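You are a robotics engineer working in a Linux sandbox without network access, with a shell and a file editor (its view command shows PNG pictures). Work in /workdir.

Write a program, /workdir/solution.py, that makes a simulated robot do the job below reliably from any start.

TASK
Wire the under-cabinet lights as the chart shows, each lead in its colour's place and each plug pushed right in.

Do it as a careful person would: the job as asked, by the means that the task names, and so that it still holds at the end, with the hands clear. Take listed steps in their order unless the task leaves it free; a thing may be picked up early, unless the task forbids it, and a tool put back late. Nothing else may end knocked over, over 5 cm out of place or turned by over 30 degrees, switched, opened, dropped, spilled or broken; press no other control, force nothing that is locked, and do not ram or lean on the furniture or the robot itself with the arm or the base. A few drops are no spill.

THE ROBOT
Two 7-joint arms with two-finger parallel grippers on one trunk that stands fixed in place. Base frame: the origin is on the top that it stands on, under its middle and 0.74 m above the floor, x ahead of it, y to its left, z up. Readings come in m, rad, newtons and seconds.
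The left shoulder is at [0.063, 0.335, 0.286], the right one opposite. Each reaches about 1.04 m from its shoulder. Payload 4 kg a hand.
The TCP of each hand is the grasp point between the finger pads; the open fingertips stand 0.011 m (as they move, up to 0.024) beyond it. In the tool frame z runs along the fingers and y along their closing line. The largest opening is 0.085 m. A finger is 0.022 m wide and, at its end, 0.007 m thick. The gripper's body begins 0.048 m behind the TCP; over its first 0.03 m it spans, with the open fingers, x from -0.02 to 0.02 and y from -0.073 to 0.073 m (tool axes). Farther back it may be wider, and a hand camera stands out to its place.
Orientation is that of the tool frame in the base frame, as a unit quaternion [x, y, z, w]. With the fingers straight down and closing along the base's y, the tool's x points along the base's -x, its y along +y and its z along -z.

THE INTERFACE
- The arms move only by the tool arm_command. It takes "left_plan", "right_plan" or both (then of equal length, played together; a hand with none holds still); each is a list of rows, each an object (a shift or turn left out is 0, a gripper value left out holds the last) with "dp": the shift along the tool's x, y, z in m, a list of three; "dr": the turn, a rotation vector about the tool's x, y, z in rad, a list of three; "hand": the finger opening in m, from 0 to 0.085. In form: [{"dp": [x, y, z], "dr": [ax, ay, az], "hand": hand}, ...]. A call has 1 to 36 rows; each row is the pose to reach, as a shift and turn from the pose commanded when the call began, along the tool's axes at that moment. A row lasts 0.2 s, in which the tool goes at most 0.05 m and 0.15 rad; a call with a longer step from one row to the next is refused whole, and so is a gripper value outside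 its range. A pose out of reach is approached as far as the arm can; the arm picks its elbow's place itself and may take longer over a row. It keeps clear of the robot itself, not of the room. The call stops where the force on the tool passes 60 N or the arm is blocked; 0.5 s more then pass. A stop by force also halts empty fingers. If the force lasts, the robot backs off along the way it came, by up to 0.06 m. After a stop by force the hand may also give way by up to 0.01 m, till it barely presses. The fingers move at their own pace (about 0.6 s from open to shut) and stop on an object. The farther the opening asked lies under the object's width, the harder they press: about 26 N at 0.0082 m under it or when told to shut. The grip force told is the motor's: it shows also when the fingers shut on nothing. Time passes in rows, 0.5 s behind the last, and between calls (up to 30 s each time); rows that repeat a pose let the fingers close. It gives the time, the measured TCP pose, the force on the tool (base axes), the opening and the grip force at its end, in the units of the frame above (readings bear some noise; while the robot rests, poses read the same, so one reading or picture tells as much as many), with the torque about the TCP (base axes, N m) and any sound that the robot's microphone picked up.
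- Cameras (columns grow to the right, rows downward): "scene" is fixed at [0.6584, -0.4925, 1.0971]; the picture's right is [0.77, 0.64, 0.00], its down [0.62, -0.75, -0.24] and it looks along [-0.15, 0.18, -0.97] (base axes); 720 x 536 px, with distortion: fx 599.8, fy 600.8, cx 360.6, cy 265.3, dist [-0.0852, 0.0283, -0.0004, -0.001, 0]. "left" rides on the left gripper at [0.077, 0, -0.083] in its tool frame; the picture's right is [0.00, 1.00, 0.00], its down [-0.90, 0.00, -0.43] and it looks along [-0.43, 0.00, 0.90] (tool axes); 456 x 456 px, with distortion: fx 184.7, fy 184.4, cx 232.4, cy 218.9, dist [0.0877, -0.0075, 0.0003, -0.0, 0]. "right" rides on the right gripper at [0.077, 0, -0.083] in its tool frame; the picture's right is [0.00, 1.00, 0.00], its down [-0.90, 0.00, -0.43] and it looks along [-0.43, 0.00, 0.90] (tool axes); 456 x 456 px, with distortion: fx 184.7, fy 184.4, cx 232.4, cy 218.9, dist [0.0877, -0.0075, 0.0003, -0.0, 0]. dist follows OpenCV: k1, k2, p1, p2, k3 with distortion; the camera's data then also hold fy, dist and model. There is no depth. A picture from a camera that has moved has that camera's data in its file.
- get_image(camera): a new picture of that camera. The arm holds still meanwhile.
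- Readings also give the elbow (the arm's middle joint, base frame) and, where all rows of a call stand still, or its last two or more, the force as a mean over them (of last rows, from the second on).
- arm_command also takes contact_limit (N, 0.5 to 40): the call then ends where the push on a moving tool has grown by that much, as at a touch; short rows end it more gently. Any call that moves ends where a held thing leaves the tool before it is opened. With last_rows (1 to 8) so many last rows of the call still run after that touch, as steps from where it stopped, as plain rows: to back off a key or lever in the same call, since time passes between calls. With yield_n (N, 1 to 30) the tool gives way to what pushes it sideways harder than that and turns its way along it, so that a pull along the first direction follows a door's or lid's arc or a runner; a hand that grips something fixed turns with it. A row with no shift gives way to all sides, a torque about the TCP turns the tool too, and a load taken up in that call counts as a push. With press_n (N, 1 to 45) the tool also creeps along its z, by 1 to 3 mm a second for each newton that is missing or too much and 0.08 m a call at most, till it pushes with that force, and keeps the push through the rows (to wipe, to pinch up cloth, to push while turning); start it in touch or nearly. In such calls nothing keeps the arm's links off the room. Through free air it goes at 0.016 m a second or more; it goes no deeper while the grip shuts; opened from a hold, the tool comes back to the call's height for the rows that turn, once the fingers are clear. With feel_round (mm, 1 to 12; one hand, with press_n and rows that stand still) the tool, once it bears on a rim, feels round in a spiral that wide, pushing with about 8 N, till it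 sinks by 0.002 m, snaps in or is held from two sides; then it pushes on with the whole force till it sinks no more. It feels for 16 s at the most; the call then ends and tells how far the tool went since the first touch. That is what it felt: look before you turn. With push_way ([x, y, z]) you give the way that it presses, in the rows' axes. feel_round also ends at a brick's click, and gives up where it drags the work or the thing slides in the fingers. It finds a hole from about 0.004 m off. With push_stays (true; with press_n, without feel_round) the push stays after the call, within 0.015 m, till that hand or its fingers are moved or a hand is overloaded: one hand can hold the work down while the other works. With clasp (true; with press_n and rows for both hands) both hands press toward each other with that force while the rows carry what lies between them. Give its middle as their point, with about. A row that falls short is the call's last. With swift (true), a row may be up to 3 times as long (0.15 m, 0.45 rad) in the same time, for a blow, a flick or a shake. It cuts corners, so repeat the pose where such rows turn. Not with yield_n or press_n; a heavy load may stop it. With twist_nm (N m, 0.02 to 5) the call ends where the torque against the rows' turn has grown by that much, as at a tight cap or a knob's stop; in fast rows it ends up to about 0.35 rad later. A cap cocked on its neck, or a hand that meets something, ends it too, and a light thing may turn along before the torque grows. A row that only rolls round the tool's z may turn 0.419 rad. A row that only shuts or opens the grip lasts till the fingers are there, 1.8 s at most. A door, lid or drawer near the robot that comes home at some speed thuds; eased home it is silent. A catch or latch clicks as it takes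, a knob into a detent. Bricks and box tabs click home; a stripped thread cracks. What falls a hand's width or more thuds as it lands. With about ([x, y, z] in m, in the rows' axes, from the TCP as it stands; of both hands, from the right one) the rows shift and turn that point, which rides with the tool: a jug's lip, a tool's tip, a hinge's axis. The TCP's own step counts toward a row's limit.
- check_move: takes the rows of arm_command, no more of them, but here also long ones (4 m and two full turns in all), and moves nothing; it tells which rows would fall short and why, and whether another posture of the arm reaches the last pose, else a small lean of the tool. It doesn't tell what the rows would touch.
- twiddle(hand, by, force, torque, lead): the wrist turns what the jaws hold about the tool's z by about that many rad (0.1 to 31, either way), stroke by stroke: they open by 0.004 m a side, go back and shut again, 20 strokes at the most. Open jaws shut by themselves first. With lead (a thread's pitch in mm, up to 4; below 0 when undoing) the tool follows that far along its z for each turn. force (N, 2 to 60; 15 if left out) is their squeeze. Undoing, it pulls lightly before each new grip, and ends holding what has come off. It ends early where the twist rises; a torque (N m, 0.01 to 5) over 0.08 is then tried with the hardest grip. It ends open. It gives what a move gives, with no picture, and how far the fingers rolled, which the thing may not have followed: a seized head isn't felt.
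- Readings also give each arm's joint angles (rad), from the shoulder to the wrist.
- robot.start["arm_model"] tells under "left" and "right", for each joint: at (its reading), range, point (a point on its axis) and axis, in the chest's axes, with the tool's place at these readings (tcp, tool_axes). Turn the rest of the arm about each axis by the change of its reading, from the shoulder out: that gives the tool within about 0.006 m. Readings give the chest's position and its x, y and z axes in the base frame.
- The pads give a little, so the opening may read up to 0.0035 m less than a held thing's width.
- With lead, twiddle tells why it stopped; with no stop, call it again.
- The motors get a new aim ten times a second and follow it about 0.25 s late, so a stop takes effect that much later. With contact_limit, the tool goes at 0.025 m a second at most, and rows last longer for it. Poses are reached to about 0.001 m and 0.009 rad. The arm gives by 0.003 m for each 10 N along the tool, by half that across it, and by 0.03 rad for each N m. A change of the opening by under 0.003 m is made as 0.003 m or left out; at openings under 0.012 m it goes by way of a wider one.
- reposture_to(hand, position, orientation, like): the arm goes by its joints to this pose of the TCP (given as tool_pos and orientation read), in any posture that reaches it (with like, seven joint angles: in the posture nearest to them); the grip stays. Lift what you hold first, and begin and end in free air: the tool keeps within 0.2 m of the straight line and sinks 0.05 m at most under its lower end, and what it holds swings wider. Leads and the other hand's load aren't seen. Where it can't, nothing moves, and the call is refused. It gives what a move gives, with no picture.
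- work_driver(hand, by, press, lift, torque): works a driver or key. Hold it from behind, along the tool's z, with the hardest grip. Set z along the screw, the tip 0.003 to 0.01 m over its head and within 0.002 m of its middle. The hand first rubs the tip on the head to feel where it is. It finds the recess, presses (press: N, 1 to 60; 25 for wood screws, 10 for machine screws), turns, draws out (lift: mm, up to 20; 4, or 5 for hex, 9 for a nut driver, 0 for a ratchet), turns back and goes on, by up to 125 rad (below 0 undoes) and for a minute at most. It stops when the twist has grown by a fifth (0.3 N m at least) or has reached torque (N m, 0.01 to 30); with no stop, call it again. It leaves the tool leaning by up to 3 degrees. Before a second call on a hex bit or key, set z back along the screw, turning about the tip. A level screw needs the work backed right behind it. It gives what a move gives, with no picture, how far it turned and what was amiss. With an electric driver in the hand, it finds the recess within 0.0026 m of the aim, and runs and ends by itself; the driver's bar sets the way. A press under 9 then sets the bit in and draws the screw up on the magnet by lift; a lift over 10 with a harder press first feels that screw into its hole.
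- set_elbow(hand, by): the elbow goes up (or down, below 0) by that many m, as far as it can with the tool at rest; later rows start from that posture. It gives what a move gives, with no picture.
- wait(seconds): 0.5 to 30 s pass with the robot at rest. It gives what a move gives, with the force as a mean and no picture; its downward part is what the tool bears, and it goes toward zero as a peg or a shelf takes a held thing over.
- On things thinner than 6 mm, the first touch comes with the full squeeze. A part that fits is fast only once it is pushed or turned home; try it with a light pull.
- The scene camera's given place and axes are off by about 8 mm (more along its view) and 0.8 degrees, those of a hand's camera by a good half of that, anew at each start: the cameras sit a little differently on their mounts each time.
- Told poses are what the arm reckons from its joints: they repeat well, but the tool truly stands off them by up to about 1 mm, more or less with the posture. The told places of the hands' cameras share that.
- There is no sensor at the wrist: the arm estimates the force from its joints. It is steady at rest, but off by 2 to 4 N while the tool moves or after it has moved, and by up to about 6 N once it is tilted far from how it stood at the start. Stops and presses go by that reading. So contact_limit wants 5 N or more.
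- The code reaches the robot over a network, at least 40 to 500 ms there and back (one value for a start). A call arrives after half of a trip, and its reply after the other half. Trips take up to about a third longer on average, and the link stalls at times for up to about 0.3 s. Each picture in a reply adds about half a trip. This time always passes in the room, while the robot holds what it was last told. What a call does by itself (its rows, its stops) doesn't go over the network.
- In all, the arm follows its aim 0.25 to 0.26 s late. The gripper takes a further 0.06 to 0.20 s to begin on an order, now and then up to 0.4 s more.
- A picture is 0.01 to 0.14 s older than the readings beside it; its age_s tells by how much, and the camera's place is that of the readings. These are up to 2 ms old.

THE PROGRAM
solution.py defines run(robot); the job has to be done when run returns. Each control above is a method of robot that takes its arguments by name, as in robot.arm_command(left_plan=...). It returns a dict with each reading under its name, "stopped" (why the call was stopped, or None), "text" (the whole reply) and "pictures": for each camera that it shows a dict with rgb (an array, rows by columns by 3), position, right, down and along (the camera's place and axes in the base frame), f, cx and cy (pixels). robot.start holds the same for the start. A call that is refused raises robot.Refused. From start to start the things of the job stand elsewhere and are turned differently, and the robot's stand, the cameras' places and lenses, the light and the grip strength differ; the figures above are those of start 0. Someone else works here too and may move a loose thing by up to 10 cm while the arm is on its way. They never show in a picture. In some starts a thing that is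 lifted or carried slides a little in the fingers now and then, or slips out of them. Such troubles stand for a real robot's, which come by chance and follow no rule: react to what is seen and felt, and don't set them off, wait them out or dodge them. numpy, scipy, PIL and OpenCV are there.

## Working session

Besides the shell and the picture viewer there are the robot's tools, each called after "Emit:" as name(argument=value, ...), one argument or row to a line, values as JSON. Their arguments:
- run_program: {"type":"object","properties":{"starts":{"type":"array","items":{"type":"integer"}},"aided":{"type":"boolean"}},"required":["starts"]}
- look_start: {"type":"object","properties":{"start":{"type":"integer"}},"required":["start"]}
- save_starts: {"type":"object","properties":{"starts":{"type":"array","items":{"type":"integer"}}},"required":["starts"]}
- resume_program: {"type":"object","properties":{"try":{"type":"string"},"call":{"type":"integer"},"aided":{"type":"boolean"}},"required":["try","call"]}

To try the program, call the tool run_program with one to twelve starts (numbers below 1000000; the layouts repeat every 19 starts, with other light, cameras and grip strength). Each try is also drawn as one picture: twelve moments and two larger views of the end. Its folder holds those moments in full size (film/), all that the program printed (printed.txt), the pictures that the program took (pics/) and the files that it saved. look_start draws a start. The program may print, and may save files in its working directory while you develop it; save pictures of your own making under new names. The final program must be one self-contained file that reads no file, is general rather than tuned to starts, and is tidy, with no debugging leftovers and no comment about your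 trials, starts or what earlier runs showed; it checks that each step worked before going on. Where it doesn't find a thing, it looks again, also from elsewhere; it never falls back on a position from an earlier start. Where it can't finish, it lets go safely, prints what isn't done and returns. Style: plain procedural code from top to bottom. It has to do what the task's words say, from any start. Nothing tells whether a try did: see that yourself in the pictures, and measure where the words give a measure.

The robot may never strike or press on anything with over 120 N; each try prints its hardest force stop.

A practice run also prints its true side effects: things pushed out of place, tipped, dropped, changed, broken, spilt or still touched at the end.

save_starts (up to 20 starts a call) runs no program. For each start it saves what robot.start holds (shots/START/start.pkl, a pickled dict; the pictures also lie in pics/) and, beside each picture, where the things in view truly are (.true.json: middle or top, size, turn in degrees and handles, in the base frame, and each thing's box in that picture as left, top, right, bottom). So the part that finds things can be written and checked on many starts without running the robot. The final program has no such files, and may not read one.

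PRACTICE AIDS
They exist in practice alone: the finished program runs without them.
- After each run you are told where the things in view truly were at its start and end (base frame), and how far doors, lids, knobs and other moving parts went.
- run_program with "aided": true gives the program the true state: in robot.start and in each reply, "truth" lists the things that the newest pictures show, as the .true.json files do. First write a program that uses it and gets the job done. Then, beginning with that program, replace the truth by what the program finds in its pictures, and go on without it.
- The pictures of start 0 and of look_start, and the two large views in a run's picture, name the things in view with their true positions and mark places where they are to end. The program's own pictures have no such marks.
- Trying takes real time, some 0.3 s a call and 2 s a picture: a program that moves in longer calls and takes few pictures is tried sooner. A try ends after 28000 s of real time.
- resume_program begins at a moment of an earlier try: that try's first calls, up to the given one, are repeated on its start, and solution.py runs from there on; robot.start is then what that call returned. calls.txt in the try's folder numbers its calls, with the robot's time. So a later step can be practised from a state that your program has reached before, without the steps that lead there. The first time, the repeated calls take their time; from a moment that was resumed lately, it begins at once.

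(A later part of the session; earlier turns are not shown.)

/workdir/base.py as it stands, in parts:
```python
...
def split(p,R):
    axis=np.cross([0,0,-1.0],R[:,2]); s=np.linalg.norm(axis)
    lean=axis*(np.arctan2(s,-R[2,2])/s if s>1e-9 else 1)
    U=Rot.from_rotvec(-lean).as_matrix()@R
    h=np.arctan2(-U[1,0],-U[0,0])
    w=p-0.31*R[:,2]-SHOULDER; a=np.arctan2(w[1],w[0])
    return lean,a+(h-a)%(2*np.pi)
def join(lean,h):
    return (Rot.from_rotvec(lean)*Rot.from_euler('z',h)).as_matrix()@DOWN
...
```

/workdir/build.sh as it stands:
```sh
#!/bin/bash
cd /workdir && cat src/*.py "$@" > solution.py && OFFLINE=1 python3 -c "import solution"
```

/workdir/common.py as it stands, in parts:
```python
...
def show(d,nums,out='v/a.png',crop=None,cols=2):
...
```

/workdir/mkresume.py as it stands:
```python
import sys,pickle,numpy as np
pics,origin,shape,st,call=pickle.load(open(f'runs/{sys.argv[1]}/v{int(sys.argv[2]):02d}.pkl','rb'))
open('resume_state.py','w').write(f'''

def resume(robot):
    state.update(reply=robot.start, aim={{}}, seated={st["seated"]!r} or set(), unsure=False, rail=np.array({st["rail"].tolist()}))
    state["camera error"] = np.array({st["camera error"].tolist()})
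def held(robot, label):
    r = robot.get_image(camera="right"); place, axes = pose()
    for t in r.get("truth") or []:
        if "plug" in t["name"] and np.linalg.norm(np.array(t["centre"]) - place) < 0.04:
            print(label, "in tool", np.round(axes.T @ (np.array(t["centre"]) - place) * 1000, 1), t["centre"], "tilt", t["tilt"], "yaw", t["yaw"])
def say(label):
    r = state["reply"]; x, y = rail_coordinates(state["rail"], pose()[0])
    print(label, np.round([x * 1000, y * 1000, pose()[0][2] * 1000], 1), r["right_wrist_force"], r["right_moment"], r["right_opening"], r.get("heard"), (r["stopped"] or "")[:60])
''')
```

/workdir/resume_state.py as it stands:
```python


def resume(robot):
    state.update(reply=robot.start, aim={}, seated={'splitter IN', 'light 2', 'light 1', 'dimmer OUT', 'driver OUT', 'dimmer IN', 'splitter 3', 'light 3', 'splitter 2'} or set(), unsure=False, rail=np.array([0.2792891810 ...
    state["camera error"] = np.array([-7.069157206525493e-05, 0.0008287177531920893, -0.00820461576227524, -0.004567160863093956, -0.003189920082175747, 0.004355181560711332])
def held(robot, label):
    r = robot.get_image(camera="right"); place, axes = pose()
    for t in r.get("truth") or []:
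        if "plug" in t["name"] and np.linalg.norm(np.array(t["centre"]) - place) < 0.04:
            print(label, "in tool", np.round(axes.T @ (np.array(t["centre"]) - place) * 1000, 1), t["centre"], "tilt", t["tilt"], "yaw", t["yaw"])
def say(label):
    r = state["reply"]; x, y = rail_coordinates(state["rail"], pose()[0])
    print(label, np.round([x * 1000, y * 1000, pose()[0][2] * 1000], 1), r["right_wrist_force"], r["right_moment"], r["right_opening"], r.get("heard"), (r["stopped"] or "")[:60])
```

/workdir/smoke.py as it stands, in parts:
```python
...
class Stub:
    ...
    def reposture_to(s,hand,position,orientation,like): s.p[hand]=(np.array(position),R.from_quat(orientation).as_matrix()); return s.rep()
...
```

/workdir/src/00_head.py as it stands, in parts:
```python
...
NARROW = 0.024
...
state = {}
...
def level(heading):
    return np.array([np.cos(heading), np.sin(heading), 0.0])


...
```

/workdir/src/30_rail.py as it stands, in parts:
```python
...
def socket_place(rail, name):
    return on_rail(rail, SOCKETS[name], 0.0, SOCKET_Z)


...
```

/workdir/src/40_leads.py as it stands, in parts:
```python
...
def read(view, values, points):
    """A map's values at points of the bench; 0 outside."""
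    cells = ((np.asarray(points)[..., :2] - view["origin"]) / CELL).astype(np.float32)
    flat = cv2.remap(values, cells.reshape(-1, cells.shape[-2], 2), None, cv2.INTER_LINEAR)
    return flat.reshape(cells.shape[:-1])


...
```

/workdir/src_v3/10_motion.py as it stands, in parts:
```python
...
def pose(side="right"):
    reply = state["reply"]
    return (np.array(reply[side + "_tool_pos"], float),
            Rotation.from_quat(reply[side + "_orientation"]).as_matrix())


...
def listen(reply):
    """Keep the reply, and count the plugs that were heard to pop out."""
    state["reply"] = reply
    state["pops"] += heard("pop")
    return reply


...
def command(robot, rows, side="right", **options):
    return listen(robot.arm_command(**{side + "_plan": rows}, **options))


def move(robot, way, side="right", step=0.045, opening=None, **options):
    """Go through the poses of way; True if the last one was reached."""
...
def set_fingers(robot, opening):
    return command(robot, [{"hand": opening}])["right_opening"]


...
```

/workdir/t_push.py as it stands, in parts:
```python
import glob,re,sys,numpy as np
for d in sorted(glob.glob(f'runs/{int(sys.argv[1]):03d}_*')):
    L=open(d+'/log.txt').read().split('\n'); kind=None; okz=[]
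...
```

View /workdir/v/a.png

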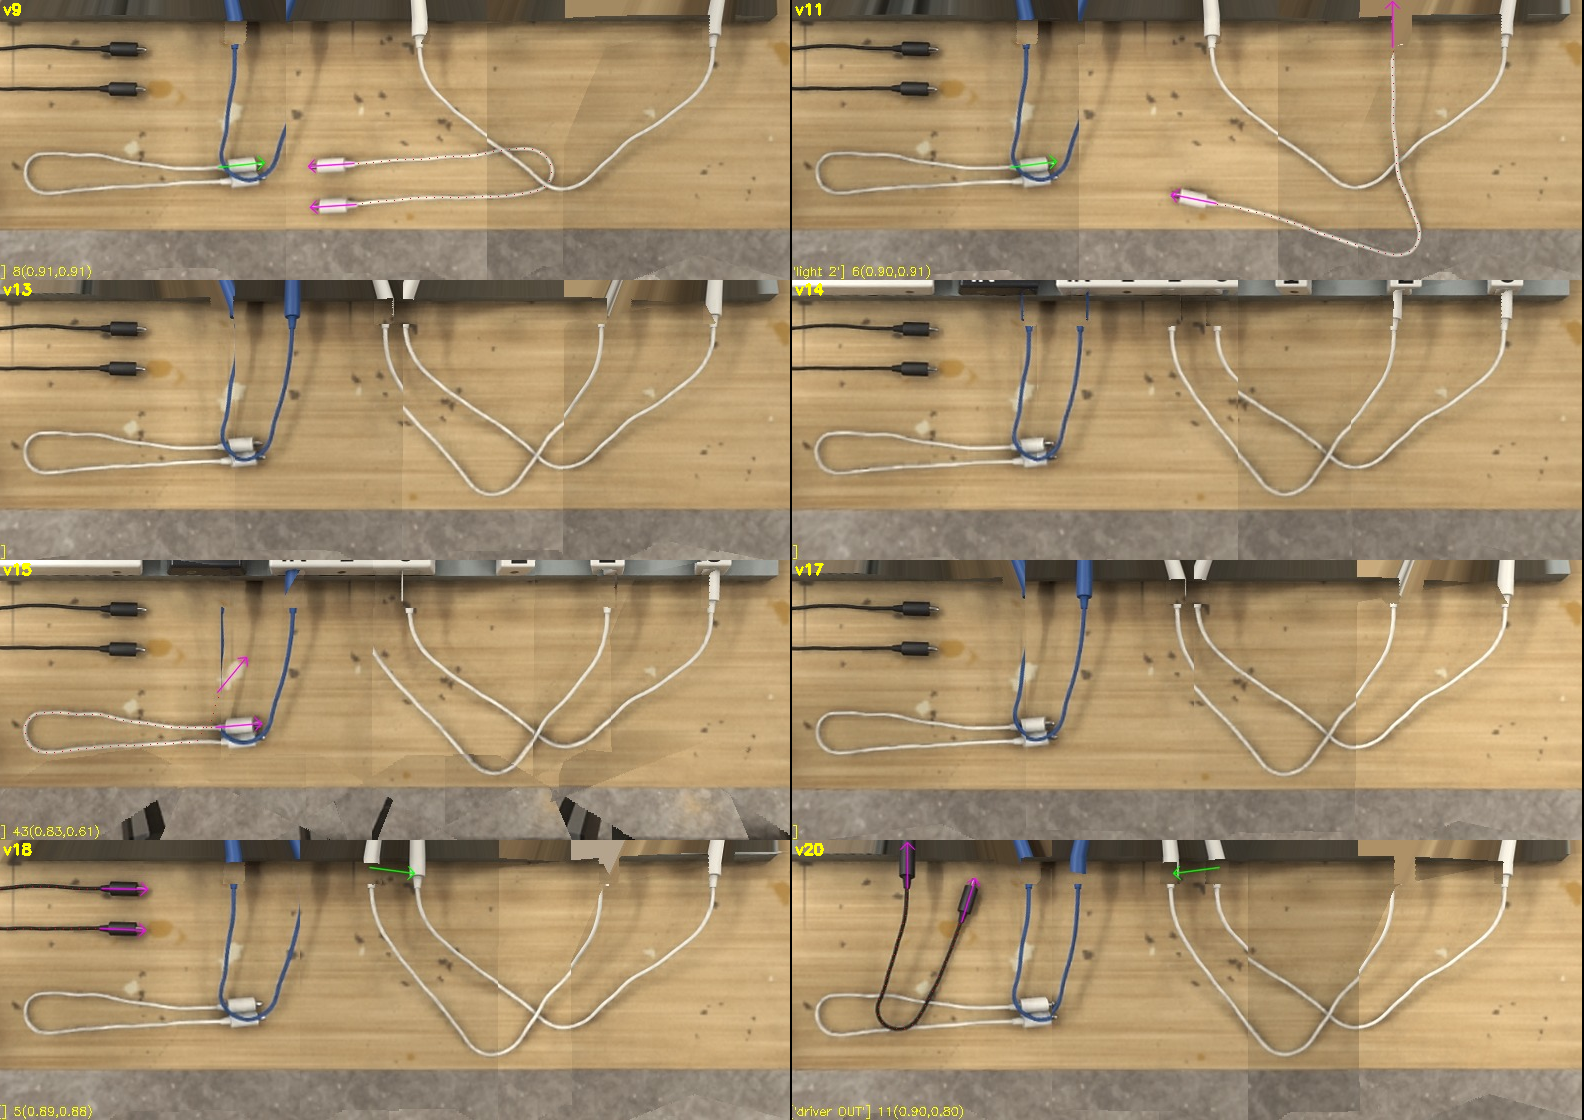

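```bash
cd /workdir && sed -n 336,346p runs/018_start45/log.txt | cut -c1-330; grep -n "^ *40[0-5] \|^ *44[12] \|^ *45[01] " runs/018_start45/calls.txt | cut -c1-400; ls runs/018_start45/film; python3 -c "
from common import *
show('018_start45',[25,27,29,31,33,34,40,41],crop=(100,890))"
```

```text
  #396 t=802 look_at_sockets [335.6, -280.3, 97.8] F [1.1, 0.3, -0.8] o 0.0236 0.2 q3 0.377
SOCKETS {'light 1': -1.5, 'light 2': -1.5, 'light 3': -1.6, 'splitter IN': -0.9, 'splitter 2': -1.4, 'splitter 3': -1.1, 'driver OUT': -0.3, 'dimmer IN': -0.6, 'dimmer OUT': -0.3} seated 9 pops 1 set()
  #398 t=807 come_down [289.4, -212.7, 111.3] F [1.7, -0.6, 0.6] o 0.0236 0.1 q3 1.161
  #399 t=809 come_down [279.7, -199.1, 93.7] F [0.5, 0.7, 0.5] o 0.0236 0.1 q3 1.239
  #400 t=811 come_down [280.0, -198.8, 44.2] F [1.0, 0.4, 1.1] o 0.0236 0.0 q3 1.061
  #401 t=812 come_down [279.9, -199.0, 44.1] F [1.0, 0.0, 1.2] o 0.0236 0.1 q3 1.061
  #402 t=813 reseat [279.6, -199.1, 44.1] F [-0.2, -0.5, 1.3] o 0.0137 28.5 q3 1.061
  #403 t=815 rock_home [279.4, -198.3, 43.6] F [-1.5, -23.5, 3.5] o 0.0137 27.6 q3 1.066
  #404 t=816 let_go [279.4, -198.3, 43.6] F [0.5, -0.2, 0.8] o 0.0245 0.1 q3 1.066
  #405 t=818 let_go [279.2, -195.8, 61.4] F [-0.4, -0.7, 0.5] o 0.0245 0.1 q3 1.115 stops so far: 1, the hardest at 60 N stopped in row 3 (right hand): the force on the tool passed its limit at 60 N (the reading
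RESEAT driver OUT -0.0002729861736297662 True False True
400:400 811.1 s arm_command
401:401 811.9 s arm_command
402:402 812.9 s arm_command
403:403 815.0 s arm_command
404:404 816.4 s arm_command
405:405 817.6 s arm_command
441:441 880.3 s arm_command
442:442 882.3 s arm_command
450:450 895.7 s arm_command
451:451 897.6 s arm_command
00_0s.png
01_20s.png
02_68s.png
03_99s.png
04_138s.png
05_210s.png
06_287s.png
07_422s.png
08_537s.png
09_669s.png
10_927s.png
11_988s.png
```

View /workdir/v/a.png

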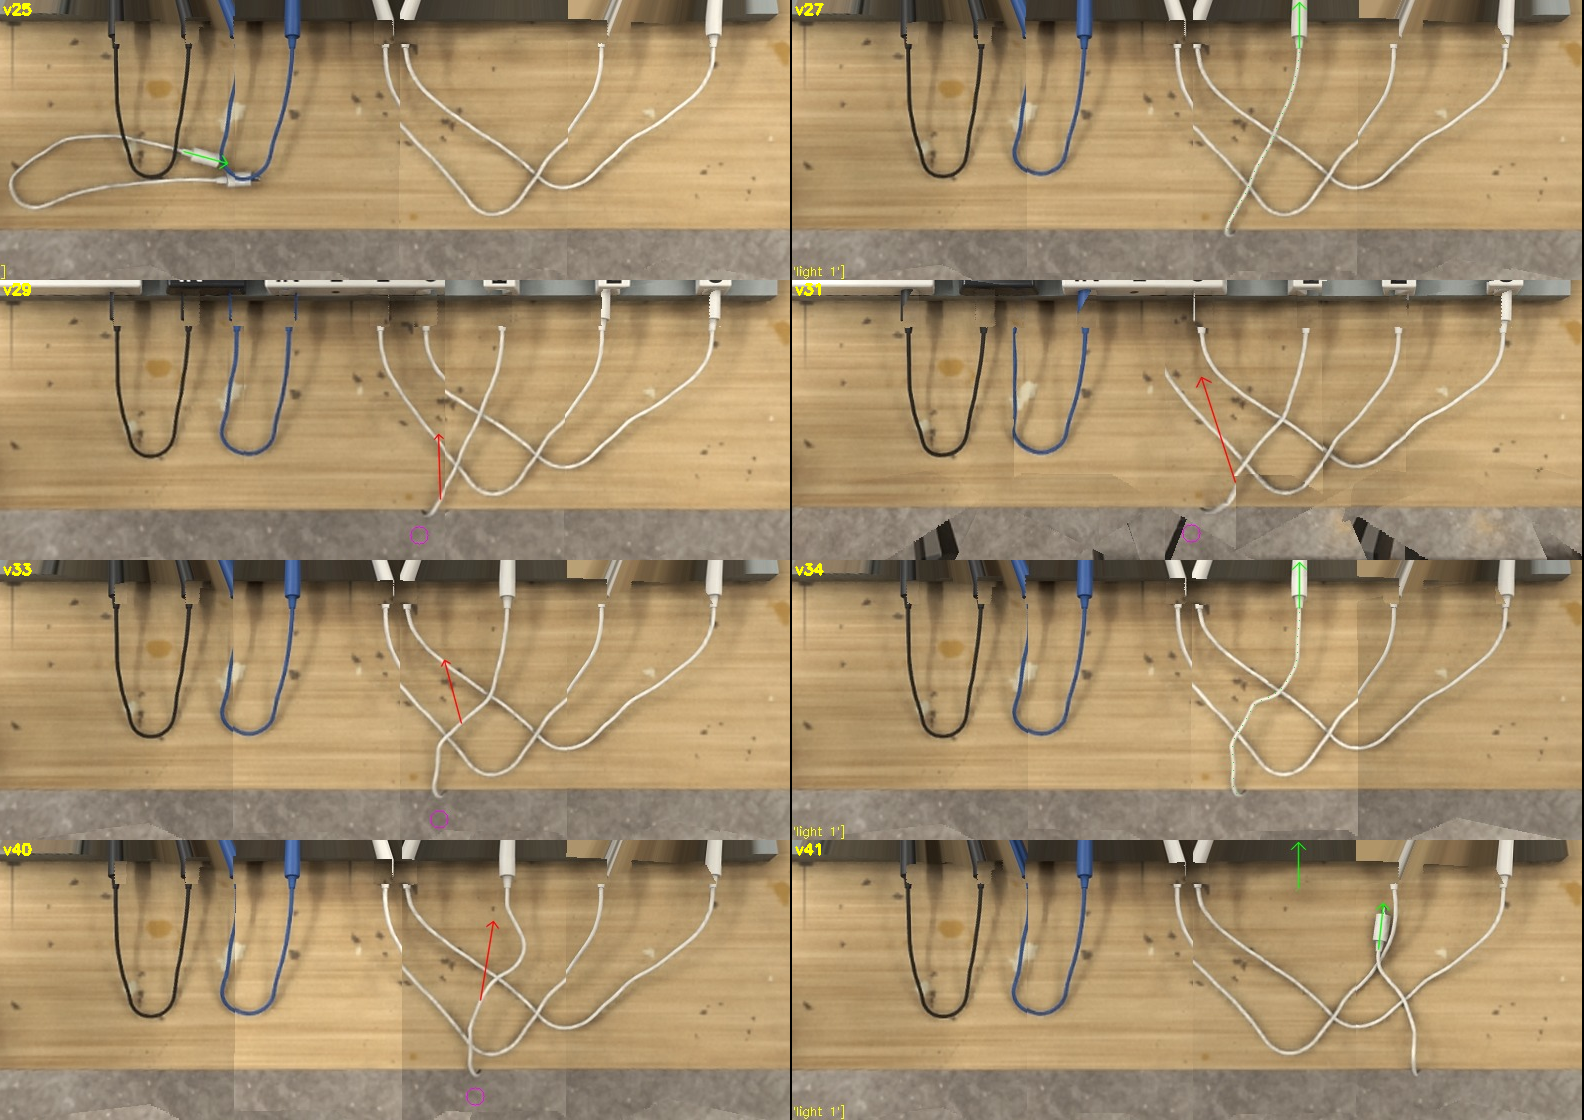

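```bash
cd /workdir && grep -v '^  #' runs/018_start52/log.txt | sed -n 1,48p | cut -c1-120; python3 -c "
from common import *
show('018_start52',[1,5,7,9,11,14,16,18],crop=(100,890))"
```

```text
CAL [0.32789, -0.23618, 0.00064] [0.00409, 0.00044, 0.00494, -0.00627, -1e-05, 0.00098] True
LEADS 1 blue 1 [] 3(0.93,0.92) 3.5s
CLOSE 2 0.92 c47/35 [4.0, 2.0, 2.0] [517.2, -268.3] -17 [0.1, -0.5]
PICK dimmer OUT ([180.0, 0.0, 0.0], [6.2, 0.0, 19.4])
PUSH dimmer OUT True [436.9, -236.1, 31.0]
LEADS 3 blue 1 ['dimmer OUT'] 17(0.90,0.94) 3.7s
CLOSE 4 0.94 c52/49 [0.0, 4.0, 4.0] [501.8, -324.0] -8 [-0.6, 0.1]
PICK splitter IN ([180.0, 0.0, 0.0], [1.5, -0.0, 20.7])
PUSH splitter IN True [499.9, -236.1, 31.0]
LEADS 5 white 3 [] 10(0.93,0.92) 12(0.88,0.83) 12(0.89,0.83) 9.0s
CLOSE 6 0.85 c102/14 [0.0, 4.0, 4.0] [749.1, -308.8] 174 [1.5, -0.6]
PICK light 3 ([0.0, 0.0, 0.0], [-2.2, -0.0, 17.7])
PUSH light 3 True [914.9, -235.8, 31.0]
LEADS 7 white 3 ['light 3'] 7(0.90,0.90) 12(0.87,0.83) 9.7s
CLOSE 8 0.91 c0/0 [0.0, 4.0, 4.0] [791.2, -353.5] 149 [0.2, 0.2]
PICK splitter 3 ([180.0, -10.0, 0.0], [2.3, -0.0, 20.0])
PUSH splitter 3 True [623.9, -236.0, 31.0]
LEADS 9 white 2 [] 8(0.93,0.90) 8.6s
CLOSE 10 0.91 c0/0 [0.0, 4.0, 4.0] [596.0, -313.6] 15 [0.4, -0.2]
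PICK light 2 ([180.0, 0.0, 0.0], [2.9, 0.0, 18.1])
PUSH light 2 True [814.9, -235.9, 31.0]
LEADS 11 white 2 ['light 2'] 14(0.90,0.74) 6.7s
CLOSE 12 0.73 c521/674 [0.0, 4.0, 2.0] [598.2, -258.6] 118 [0.3, -1.0]
PULL 13 ([639.3, -335.1, 24.0], [12.5, -58.7, -0.0])
LEADS 14 white 2 ['light 2'] 7(0.90,0.93) 6.6s
CLOSE 15 0.93 c0/0 [0.0, 4.0, 4.0] [615.4, -314.7] 130 [-0.2, -0.0]
PICK splitter 2 ([0.0, 0.0, 0.0], [-2.5, -0.0, 18.1])
PUSH splitter 2 True [582.9, -236.0, 31.0]
LEADS 16 white 1 []  5.0s
LEADS 17 white 1 []  4.6s
LEADS 18 white 1 []  5.3s
LEADS 19 white 1 []  5.5s
LEADS 20 black 1 [] 13(0.80,0.78) 5.8s
CLOSE 21 0.75 c494/309 [4.0, 4.0, 2.0] [349.3, -304.3] -29 [0.1, 0.4]
PULL 22 ([325.4, -290.8, 24.9], [-21.4, 21.0, -0.0])
LEADS 23 black 1 [] 4(0.93,0.88) 5.9s
CLOSE 24 0.92 c0/0 [0.0, 4.0, 4.0] [329.7, -281.1] -24 [-0.4, 0.3]
PICK driver OUT ([180.0, -5.0, 0.0], [1.4, 0.0, 19.1])
PUSH driver OUT True [327.9, -236.2, 31.0]
LEADS 25 black 1 ['driver OUT'] 6(0.90,0.92) 4.3s
CLOSE 26 0.86 c0/0 [0.0, 4.0, 4.0] [392.7, -287.5] 62 [-0.6, -0.8]
PICK dimmer IN ([180.0, 0.0, 0.0], [2.8, 0.0, 18.5])
PUSH dimmer IN True [392.9, -236.1, 31.0]
SOCKETS {'light 2': -0.1, 'light 3': -1.3, 'splitter IN': -0.9, 'splitter 2': -1.4, 'splitter 3': -1.3, 'driver OUT': -0
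LEADS 27 white 1 []  5.0s
LEADS 28 white 1 []  5.2s
LEADS 29 white 1 []  5.0s
LEADS 30 white 1 []  4.8s
```

View /workdir/v/a.png

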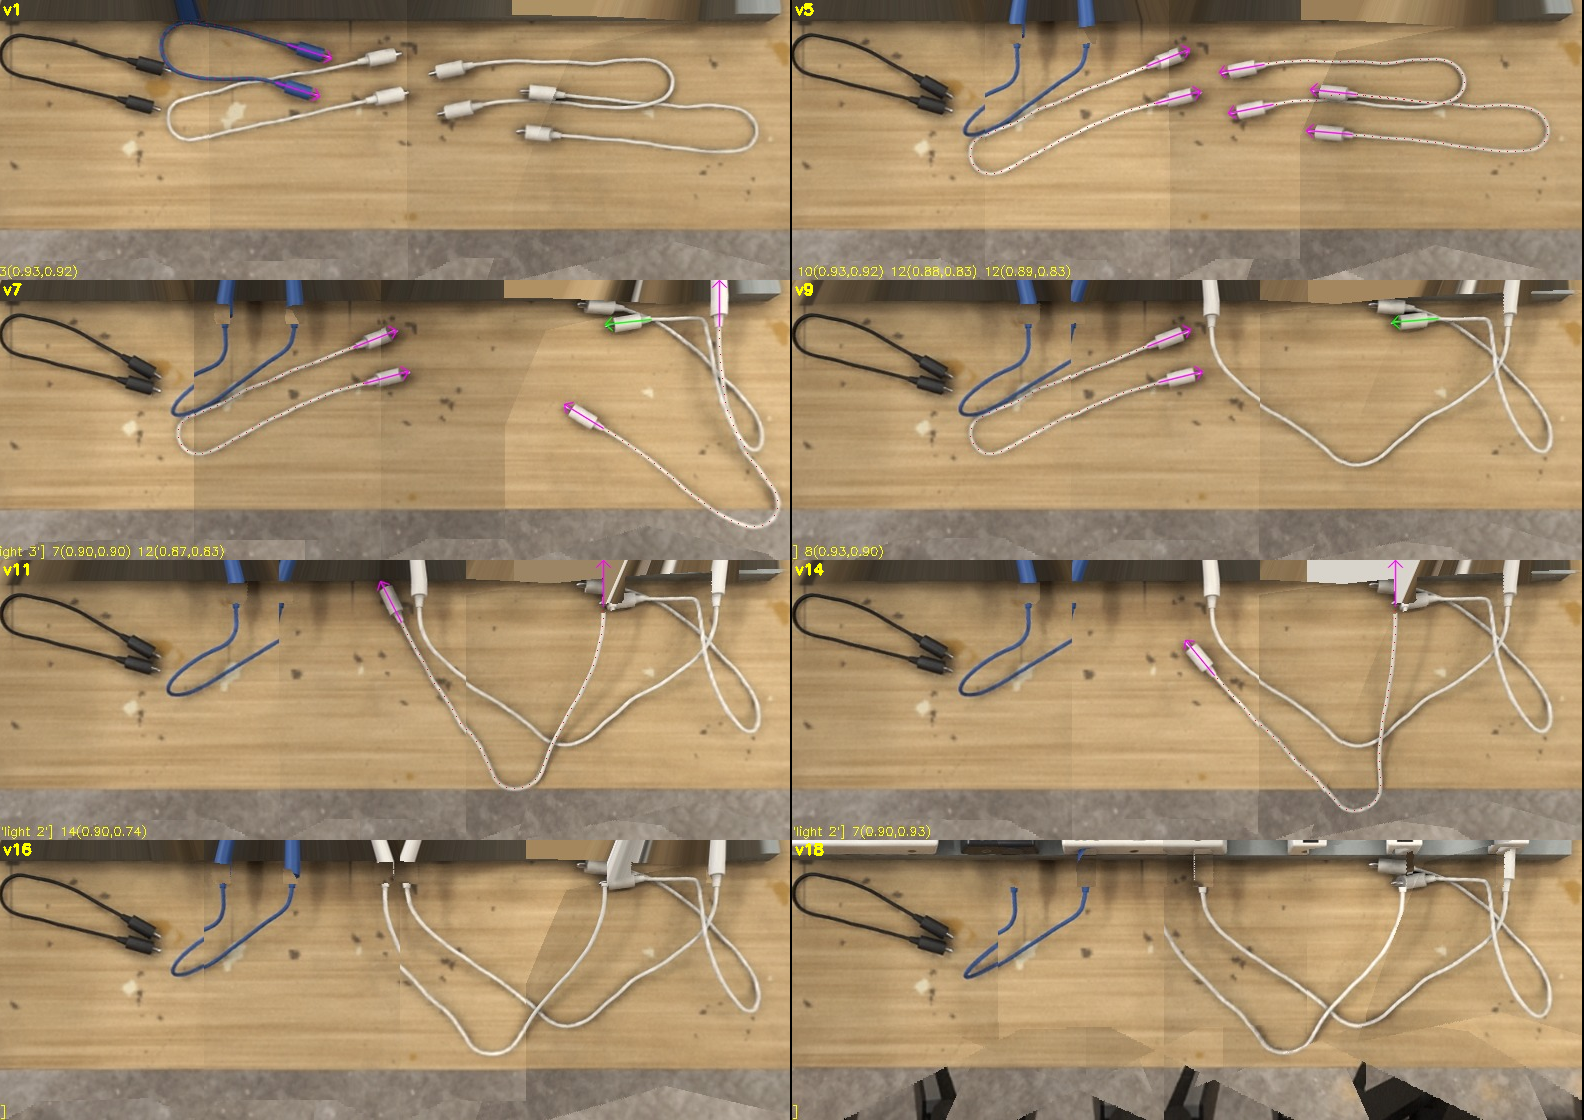

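```bash
cd /workdir && for d in 018_start54 018_start40 018_start52 017_start22; do echo $d; grep -A2 "rock_home" runs/$d/log.txt | grep -v "^--" | cut -c1-170 | head -24; done; cat runs/018_start45/calls.txt | sed -n 403,405p; ls runs/018_start45 | head -20
```

```text
018_start54
  #226 t=505 rock_home [492.6, -199.8, 51.8] F [-1.9, -24.0, 4.2] o 0.014 30.7 q3 0.614
  #227 t=507 rock_home [492.5, -201.8, 50.5] F [-0.1, -23.8, 1.0] o 0.0136 30.6 q3 0.543
  #228 t=509 rock_home [492.4, -202.8, 48.8] F [-2.3, -24.0, 0.5] o 0.0136 30.8 q3 0.459
  #229 t=511 rock_home [492.2, -204.0, 47.6] F [-2.3, -25.6, 1.1] o 0.0136 30.4 q3 0.37
  #230 t=513 rock_home [492.5, -199.9, 51.3] F [-0.6, -24.3, -1.5] o 0.0136 31.0 q3 0.536
  #231 t=516 rock_home [492.3, -195.1, 52.8] F [2.9, -24.9, -2.0] o 0.0136 30.7 q3 0.668
  #232 t=518 rock_home [492.3, -193.9, 53.3] F [0.9, -24.8, -1.9] o 0.014 30.6 q3 0.721
PUSH splitter 1 False [490.8, -186.6, 31.0]
  #233 t=519 let_go [492.3, -194.3, 53.1] F [-0.4, -4.2, 0.8] o 0.0234 0.1 q3 0.719
  #249 t=544 rock_home [491.7, -203.4, 46.8] F [-0.6, -22.5, 6.2] o 0.0133 30.9 q3 0.525
  #250 t=546 rock_home [492.2, -203.6, 45.9] F [-1.6, -25.1, 7.0] o 0.0133 30.8 q3 0.442
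  #251 t=549 rock_home [492.2, -204.3, 45.9] F [-0.3, -24.5, 4.7] o 0.0136 30.5 q3 0.349
  #252 t=551 rock_home [491.8, -200.4, 49.9] F [0.4, -24.8, 3.1] o 0.0133 30.4 q3 0.529
  #253 t=553 rock_home [492.0, -198.3, 50.7] F [4.1, -24.7, -1.8] o 0.0133 30.2 q3 0.607
  #254 t=555 rock_home [491.7, -199.0, 49.8] F [1.7, -24.7, 0.5] o 0.0133 31.5 q3 0.534 heard: snap
  #255 t=557 let_go [491.8, -200.7, 50.0] F [0.0, -0.6, 2.0] o 0.0241 0.0 q3 0.534
  #256 t=558 let_go [491.2, -184.0, 111.3] F [-0.2, -1.0, -0.4] o 0.0241 0.1 q3 0.578
018_start40
  #101 t=247 rock_home [575.1, -201.9, 50.9] F [-0.9, -24.2, 1.8] o 0.0137 29.0 q3 0.394 heard: snap
PUSH splitter 3 True [575.6, -185.6, 31.0]
  #102 t=249 let_go [575.1, -202.0, 50.8] F [1.6, -0.9, -1.7] o 0.0237 0.1 q3 0.394
018_start52
  #57 t=126 rock_home [499.8, -248.6, 55.2] F [0.5, -24.6, 1.4] o 0.014 32.9 q3 -0.18
  #58 t=128 rock_home [499.8, -250.7, 53.9] F [-0.1, -24.2, -0.2] o 0.0135 32.9 q3 -0.248
  #59 t=130 rock_home [500.2, -248.3, 51.5] F [-1.6, -24.9, -0.4] o 0.0135 32.9 q3 -0.333 heard: snap
PUSH splitter IN True [499.9, -236.1, 31.0]
  #60 t=132 let_go [500.1, -248.4, 51.5] F [-0.4, -1.6, -1.0] o 0.0235 0.2 q3 -0.333
017_start22
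  #99 t=201 rock_home [499.9, -249.2, 51.0] F [-7.0, -24.3, 0.0] o 0.0137 29.3 q3 0.661 heard: snap
PUSH splitter IN True [499.3, -235.8, 31.0]
  #100 t=203 let_go [499.9, -249.4, 51.1] F [-0.8, -0.9, -0.4] o 0.0236 0.1 q3 0.66
  #199 t=480 rock_home [582.9, -249.2, 51.0] F [-5.5, -24.2, -1.9] o 0.014 28.8 q3 0.913 heard: snap
PUSH splitter 2 True [582.3, -235.9, 31.0]
  #200 t=482 let_go [582.9, -249.2, 51.0] F [1.0, -0.7, -0.1] o 0.0236 0.1 q3 0.909
403 815.0 s arm_command
404 816.4 s arm_command
405 817.6 s arm_command
calls.txt
film
film.png
log.txt
pics
printed.txt
solution.py
v01.pkl
v01_survey.jpg
v02.pkl
v02_close.jpg
v03.pkl
v03_survey.jpg
v04.pkl
v04_close.jpg
v05.pkl
v05_survey.jpg
v06.pkl
v06_close.jpg
v07.pkl
```

```bash
cd /workdir && for d in 018_start54 018_start40 018_start52 017_start22; do echo $d; grep -A4 "rock_home" runs/$d/log.txt | grep "let_go" | cut -c1-130; done; grep -B1 -A1 "let_go" runs/018_start38/log.txt | grep "let_go" | cut -c1-100 | head -8; grep -n "calls\|stopped" runs/018_start45/printed.txt | head
```

```text
018_start54
  #233 t=519 let_go [492.3, -194.3, 53.1] F [-0.4, -4.2, 0.8] o 0.0234 0.1 q3 0.719
  #234 t=520 let_go [492.7, -169.4, 112.3] F [-0.1, -1.1, -0.4] o 0.0234 0.1 q3 0.759
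  #255 t=557 let_go [491.8, -200.7, 50.0] F [0.0, -0.6, 2.0] o 0.0241 0.0 q3 0.534
  #256 t=558 let_go [491.2, -184.0, 111.3] F [-0.2, -1.0, -0.4] o 0.0241 0.1 q3 0.578
018_start40
  #102 t=249 let_go [575.1, -202.0, 50.8] F [1.6, -0.9, -1.7] o 0.0237 0.1 q3 0.394
  #103 t=250 let_go [576.1, -183.4, 110.4] F [1.7, 0.0, -1.5] o 0.0237 0.2 q3 0.403
018_start52
  #60 t=132 let_go [500.1, -248.4, 51.5] F [-0.4, -1.6, -1.0] o 0.0235 0.2 q3 -0.333
  #61 t=133 let_go [499.8, -234.3, 111.1] F [0.6, 0.2, -2.5] o 0.0235 0.0 q3 -0.403
017_start22
  #100 t=203 let_go [499.9, -249.4, 51.1] F [-0.8, -0.9, -0.4] o 0.0236 0.1 q3 0.66
  #101 t=204 let_go [502.3, -231.6, 112.6] F [-0.2, -1.9, -1.0] o 0.0236 0.0 q3 0.724
  #200 t=482 let_go [582.9, -249.2, 51.0] F [1.0, -0.7, -0.1] o 0.0236 0.1 q3 0.909
  #201 t=484 let_go [584.7, -230.0, 113.1] F [-0.2, -1.8, -1.1] o 0.0236 0.0 q3 0.949
  #37 t=72 let_go [386.7, -200.4, 49.2] F [1.4, 0.1, -0.5] o 0.0244 0.1 q3 -0.227
  #38 t=74 let_go [386.5, -198.5, 110.5] F [-0.2, -1.4, -1.4] o 0.0244 0.0 q3 -0.319
  #56 t=112 let_go [450.0, -200.6, 51.0] F [0.6, -1.5, -0.7] o 0.0237 0.1 q3 -0.244
  #57 t=113 let_go [449.7, -198.2, 110.7] F [1.5, 0.4, 0.2] o 0.0237 0.1 q3 -0.302
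  #76 t=162 let_go [857.8, -199.2, 49.6] F [-0.1, -1.3, -0.2] o 0.0244 0.0 q3 0.513
  #77 t=163 let_go [846.3, -197.6, 110.0] F [0.9, 1.6, -1.2] o 0.0244 0.2 q3 0.52
  #97 t=213 let_go [574.2, -196.5, 51.4] F [2.0, -0.9, -0.2] o 0.0237 0.0 q3 0.618
  #98 t=215 let_go [574.3, -189.0, 110.2] F [0.7, -1.2, -0.1] o 0.0237 0.2 q3 0.649
```

```bash
cd /workdir && sed -i 's/unsure=False/doubtful=set(), pops=0, pinched=[]/' mkresume.py && grep -n "#9[5-9] \|#10[0-3] " runs/018_start40/log.txt | cut -c1-200 && python3 mkresume.py 018_start40 8 && cat > exp4.py <<'E'
def run(robot):
    resume(robot)
    say("start")
    rail = state["rail"]; inward = level(rail[2] + np.pi / 2)
    place, axes = pose()
    r = command(robot, [{}] * 8, press_n=24, push_way=(axes.T @ inward).tolist(), about=(axes.T @ (socket_place(rail, "splitter 3") - place)).tolist())
    say("pressed"); print([l for l in r["text"].split("\n") if not l.startswith(("left_", "right_", "chest"))])
    listen(robot.wait(seconds=1)); say("wait")
    print(robot.check_move(right_plan=[{"dp": [0, 0, -0.001]}])["text"])
    set_fingers(robot, NARROW); say("opened")
    for k in range(3):
        command(robot, [{"dp": [0, 0, -0.001]}] * 3, contact_limit=8); say("up 1 mm")
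    command(robot, [{"dp": [0, 0, -0.005 * k]} for k in range(1, 12)], contact_limit=8); say("up 55 mm")
E
./build.sh resume_state.py exp4.py
```

```text
82:  #95 t=213 come_down [727.4, -303.1, 27.3] F [-0.8, -0.4, 1.6] o 0.0204 0.1 q3 0.108
83:  #96 t=214 pick_up [727.0, -304.3, 27.3] F [0.2, -0.8, 2.4] o 0.014 28.7 q3 0.11
84:  #97 t=217 pick_up [726.8, -304.1, 77.8] F [2.5, -1.1, -2.1] o 0.014 28.8 q3 0.112
86:  #98 t=226 carry [575.3, -229.1, 50.4] F [1.7, 0.0, -0.1] o 0.0137 28.3 q3 0.354
87:  #99 t=227 push_in [576.0, -216.8, 50.6] F [1.8, 0.0, -0.2] o 0.0137 28.8 q3 0.356
88:  #100 t=245 push_in [575.1, -207.1, 51.0] F [0.9, -9.5, -2.1] o 0.0137 29.7 q3 0.387 the right tool went since the first touch: [0.0007, 0.0038, 0.001]
89:  #101 t=247 rock_home [575.1, -201.9, 50.9] F [-0.9, -24.2, 1.8] o 0.0137 29.0 q3 0.394 heard: snap
91:  #102 t=249 let_go [575.1, -202.0, 50.8] F [1.6, -0.9, -1.7] o 0.0237 0.1 q3 0.394
92:  #103 t=250 let_go [576.1, -183.4, 110.4] F [1.7, 0.0, -1.5] o 0.0237 0.2 q3 0.403
```

Emit:
resume_program(
  try="018_start40",
  call=100,
)

```text
start 40: the program ran to its end; ended at 257 s after 8 calls; force stops 0; side effects: none; picture: runs/019_start40/film.png
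truly, at the start (base frame, m): black lead middle [0.183, -0.237, 0.003]; black plug middle [0.265, -0.278, 0.007], turned 89.0 degrees; black plug middle [0.274, -0.239, 0.007], turned -110.0 degrees; blue lead middle [0.365, -0.247, 0.003]; blue plug middle [0.451, -0.279, 0.007], turned 92.0 degrees; blue plug middle [0.456, -0.239, 0.007], turned -111.0 degrees; white lead middle [0.663, -0.307, 0.002]; white plug middle [0.542, -0.34, 0.007], turned 103.0 degrees; white plug middle [0.538, -0.3, 0.007], turned -95.0 degrees; white lead middle [0.351, -0.359, 0.002]; white plug middle [0.476, -0.367, 0.007], turned 99.0 degrees; white plug middle [0.472, -0.327, 0.007], turned -89.0 degrees; white lead middle [0.805, -0.283, 0.003]; white plug middle [0.682, -0.304, 0.007], turned 84.0 degrees; white plug middle [0.681, -0.264, 0.007], turned -96.0 degrees; wiring chart middle [0.554, 0.045, 0.133], turned 2.0 degrees
truly, at the end (base frame, m): black lead middle [0.183, -0.237, 0.003]; black plug middle [0.265, -0.278, 0.007], turned 89.0 degrees; black plug middle [0.274, -0.239, 0.007], turned -110.0 degrees; blue lead middle [0.416, -0.286, 0.019]; blue plug middle [0.45, -0.198, 0.032], turned 8.0 degrees; blue plug middle [0.387, -0.199, 0.032], turned 48.0 degrees; white lead middle [0.664, -0.306, 0.002]; white plug middle [0.544, -0.34, 0.007], turned -178.0 degrees; white plug middle [0.538, -0.3, 0.007], turned -104.0 degrees; white lead middle [0.351, -0.359, 0.002]; white plug middle [0.476, -0.367, 0.007], turned 109.0 degrees; white plug middle [0.472, -0.327, 0.007], turned -149.0 degrees; white lead middle [0.72, -0.294, 0.014]; white plug middle [0.574, -0.198, 0.031], turned -10.0 degrees; white plug middle [0.865, -0.198, 0.031], turned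 -2.0 degrees; wiring chart middle [0.554, 0.045, 0.133], turned 2.0 degrees
start [295.8 -21.4  51.2] [0.9, -9.5, -2.1] [-0.1, -0.14, 0.08] 0.0137 None 
pressed [295.6 -16.2  51.1] [-1.1, -23.6, 2.8] [-0.21, 0.24, 0.12] 0.0137 snap 
['t: 246.9', "right joints allow a turn about the tool's z of: [1.92, -5.585]", 'heard: snap']
wait [295.6 -16.2  51.1] [-0.8, -23.6, 2.9] [-0.2, 0.27, 0.12] 0.0137 None 
every row is in reach
opened [295.5 -16.4  51.1] [1.4, -0.1, -0.4] [0.07, 0.24, -0.03] 0.0237 None 
up 1 mm [295.4 -10.   51. ] [1.7, 0.5, -0.3] [-0.09, 0.22, 0.0] 0.0237 None stopped in row 2 (right hand): the force on the tool changed
up 1 mm [295.3  -9.8  52.2] [1.0, -0.7, -1.0] [0.23, 0.2, 0.05] 0.0237 None 
up 1 mm [295.5 -10.   53.3] [1.5, -0.7, -0.3] [0.23, 0.27, 0.12] 0.0237 None 
up 55 mm [300.1  -6.8 108.3] [0.8, 0.7, -2.0] [-0.22, 0.02, 0.05] 0.0237 None
```

```bash
cd /workdir && cat > exp4.py <<'E'
def run(robot):
    resume(robot)
    say("start")
    rail = state["rail"]; inward = level(rail[2] + np.pi / 2)
    place, axes = pose()
    way = (axes.T @ inward).tolist()
    command(robot, [{}] * 8, press_n=24, push_way=way); say("pressed")
    command(robot, [{}] * 6, press_n=2, push_way=way); say("eased")
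    set_fingers(robot, NARROW); say("opened")
    command(robot, [{"dp": [0, 0, -0.001]}] * 3, contact_limit=8); say("up 1 mm")
    state["aim"]["right"] = None
    move(robot, [(place + 0.005 * inward, axes)]); set_fingers(robot, 0); say("held again")
    command(robot, [{}] * 8, press_n=24, push_way=way); say("pressed")
    r = state["reply"]
    try:
        listen(robot.reposture_to(hand="right", position=r["right_tool_pos"], orientation=r["right_orientation"], like=r["right_joint angles"])); say("reposture")
    except robot.Refused as e: print("refused", e)
    set_fingers(robot, NARROW); say("opened")
    command(robot, [{"dp": [0, 0, -0.001]}] * 3, contact_limit=8); say("up 1 mm")
    state["aim"]["right"] = None
    move(robot, [(place + 0.005 * inward, axes)]); set_fingers(robot, 0); say("held again")
    command(robot, [{}] * 8, press_n=24, push_way=way); say("pressed")
    command(robot, [{"dp": (-0.004 * np.array(way)).tolist()}] * 3); say("back 4")
    command(robot, [{"dp": (-0.004 * np.array(way)).tolist()}] * 3); say("back 4")
    set_fingers(robot, NARROW); say("opened")
    command(robot, [{"dp": [0, 0, -0.001]}] * 3, contact_limit=8); say("up 1 mm")
    command(robot, [{"dp": [0, 0, -0.005 * k]} for k in range(1, 12)], contact_limit=8); say("up 55 mm")
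E
./build.sh resume_state.py exp4.py
```

```text
(no output)
```

Emit:
resume_program(
  try="018_start40",
  call=100,
)

```text
start 40: the program ran to its end; ended at 271 s after 18 calls; force stops 0; side effects: none; picture: runs/020_start40/film.png
truly, at the start (base frame, m): black lead middle [0.183, -0.237, 0.003]; black plug middle [0.265, -0.278, 0.007], turned 89.0 degrees; black plug middle [0.274, -0.239, 0.007], turned -110.0 degrees; blue lead middle [0.365, -0.247, 0.003]; blue plug middle [0.451, -0.279, 0.007], turned 92.0 degrees; blue plug middle [0.456, -0.239, 0.007], turned -111.0 degrees; white lead middle [0.663, -0.307, 0.002]; white plug middle [0.542, -0.34, 0.007], turned 103.0 degrees; white plug middle [0.538, -0.3, 0.007], turned -95.0 degrees; white lead middle [0.351, -0.359, 0.002]; white plug middle [0.476, -0.367, 0.007], turned 99.0 degrees; white plug middle [0.472, -0.327, 0.007], turned -89.0 degrees; white lead middle [0.805, -0.283, 0.003]; white plug middle [0.682, -0.304, 0.007], turned 84.0 degrees; white plug middle [0.681, -0.264, 0.007], turned -96.0 degrees; wiring chart middle [0.554, 0.045, 0.133], turned 2.0 degrees
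truly, at the end (base frame, m): black lead middle [0.183, -0.237, 0.003]; black plug middle [0.265, -0.278, 0.007], turned 89.0 degrees; black plug middle [0.274, -0.239, 0.007], turned -110.0 degrees; blue lead middle [0.416, -0.286, 0.019]; blue plug middle [0.45, -0.198, 0.032], turned 8.0 degrees; blue plug middle [0.387, -0.199, 0.032], turned 48.0 degrees; white lead middle [0.664, -0.306, 0.002]; white plug middle [0.544, -0.34, 0.007], turned 157.0 degrees; white plug middle [0.538, -0.3, 0.007], turned -104.0 degrees; white lead middle [0.351, -0.359, 0.002]; white plug middle [0.476, -0.367, 0.007], turned 109.0 degrees; white plug middle [0.472, -0.327, 0.007], turned -149.0 degrees; white lead middle [0.72, -0.294, 0.014]; white plug middle [0.574, -0.198, 0.031], turned -9.0 degrees; white plug middle [0.865, -0.198, 0.031], turned -2.0 degrees; wiring chart middle [0.554, 0.045, 0.133], turned 2.0 degrees
start [295.8 -21.4  51.2] [0.9, -9.5, -2.1] [-0.1, -0.14, 0.08] 0.0137 None 
pressed [295.6 -16.3  51.1] [-0.9, -24.0, 1.7] [-0.19, 0.21, 0.1] 0.0137 snap 
eased [295.7 -16.7  50.7] [2.8, -1.5, -5.2] [0.03, 0.01, -0.07] 0.0137 None 
opened [294.9 -15.8  52. ] [1.6, -0.5, 0.1] [0.18, 0.2, -0.06] 0.0237 None 
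up 1 mm [295.8 -15.8  52.3] [0.9, 0.3, -1.7] [-0.01, 0.1, -0.04] 0.0237 None 
held again [295.6 -16.1  51.3] [1.6, -1.9, -2.3] [0.21, 0.28, -0.17] 0.014 None 
pressed [295.6 -15.6  51.5] [-1.9, -24.6, 1.6] [-0.16, 0.29, -0.02] 0.014 None 
reposture [295.7 -15.7  51.5] [0.7, -1.0, -0.7] [0.06, 0.15, -0.16] 0.014 None 
opened [295.7 -15.7  51.5] [0.8, -0.4, -1.1] [-0.02, 0.16, -0.19] 0.0237 None 
up 1 mm [296.  -15.6  52.5] [1.4, -0.6, -1.0] [0.09, 0.3, -0.19] 0.0237 None 
held again [295.4 -16.7  51.3] [1.1, 0.4, -0.9] [0.05, 0.05, -0.13] 0.014 None 
pressed [295.5 -16.1  51.6] [-0.1, -24.2, 3.3] [0.18, 0.23, 0.06] 0.0137 None 
back 4 [295.5 -16.1  51.5] [0.4, -19.2, 2.5] [0.2, 0.22, 0.04] 0.0137 None 
back 4 [295.6 -16.2  51.4] [0.5, -14.9, 1.8] [0.32, 0.2, 0.03] 0.0137 None 
opened [295.6 -16.4  51.3] [1.7, -1.4, -0.2] [0.43, 0.2, -0.03] 0.0237 None 
up 1 mm [295.4 -10.   51.9] [1.4, -5.5, -1.0] [0.15, 0.26, 0.03] 0.0237 None 
up 55 mm [295.1 -10.   52.4] [1.7, -1.6, -0.4] [0.32, 0.38, -0.21] 0.0237 None stopped in row 2 (right hand): the force on the tool changed
```

```bash
cd /workdir && cat > t_f.py <<'E'
from common import *
import sys
ims=[]
for d in sorted(glob.glob(f'runs/{int(sys.argv[1]):03d}_*')):
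    L=open(d+'/log.txt').read().split('\n')
    for i,l in enumerate(L):
        bad=(l.startswith('PICK') and l.endswith('None')) or (l.startswith('PUSH') and 'False' in l)
        if bad or (l.startswith('CLOSE') and 'gone' in l):
            j=max(k for k in range(i+1) if L[k].startswith('CLOSE')); n=int(L[j].split()[1])
            print(d[-7:],n,l[:24],'|',' ; '.join(re.sub(r' q3.*?(stopped|$)',r' \1',x.split(' ',4)[4])[:75] for x in L[j+1:i] if ('pick_up' in x or 'stopped' in x) and x.startswith('  #'))[:330])
            im=cv2.imread(glob.glob(f'{d}/v{n:02d}_close.jpg')[0]); cv2.putText(im,f'{d[-2:]}:{n} {l[:4]}',(3,16),0,0.55,(0,255,255),2); ims.append(cv2.resize(im,(266,266)))
while len(ims)%6: ims.append(ims[0]*0)
cv2.imwrite('v/a.png',np.vstack([np.hstack(ims[k:k+6]) for k in range(0,len(ims),6)]))
E
python3 t_f.py 18
```

```text
start38 16 PICK splitter 1 None | pick_up [414.1, -320.2, 25.8] F [0.8, 1.0, -0.5] o 0.0029 26.4 
start39 17 PICK light 1 None | come_down [379.0, -417.3, 34.2] F [0.5, -1.8, 2.9] o 0.0195 0.2 stopped in 
start40 16 PICK splitter 1 None | come_down [398.1, -258.4, 37.2] F [0.0, -2.0, 2.5] o 0.0216 0.0 stopped in 
start42 16 CLOSE 16 gone [431.3, -3 | 
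start42 18 CLOSE 18 gone [431.4, -3 | 
start42 20 PICK splitter 1 None | come_down [430.0, -312.8, 37.6] F [1.0, -2.1, 1.8] o 0.0203 0.0 stopped in 
start43 14 PICK light 1 None | come_down [449.4, -398.7, 30.7] F [1.9, -1.2, 0.4] o 0.0204 0.0 stopped in 
start45 16 CLOSE 16 gone [388.7, -2 | 
start47 19 PICK splitter 1 None | come_down [484.7, -368.6, 37.7] F [-1.1, -0.2, 2.1] o 0.0205 0.2 stopped in
start48 16 PICK splitter 1 None | come_down [374.3, -303.9, 38.0] F [0.2, 0.4, 0.7] o 0.02 0.0 stopped in row
start49 16 PUSH splitter 1 False [4 | pick_up [442.6, -283.9, 24.2] F [-0.2, -3.5, 6.5] o 0.0139 36.2  ; pick_up [441.8, -282.9, 75.1] F [1.3, -1.3, -1.7] o 0.0139 35.5 
start49 18 PICK splitter 1 None | 
start49 20 PICK splitter 1 None | 
start54 10 PICK light 2 None | pick_up [661.9, -313.3, 36.1] F [-2.2, -0.7, 13.9] o 0.0024 27.6 
start54 12 PICK light 2 None | pick_up [664.4, -302.0, 36.2] F [1.5, -3.2, 17.0] o 0.0024 26.4 
start54 23 PUSH splitter 1 False [4 | pick_up [541.1, -266.5, 26.0] F [1.8, -0.9, 2.3] o 0.014 31.3  ; pick_up [541.2, -266.7, 77.8] F [0.2, -1.6, -2.0] o 0.014 31.2  ; push_in [492.5, -200.3, 51.5] F [2.1, -2.8, 1.6] o 0.0136 30.9 stopped in r
```

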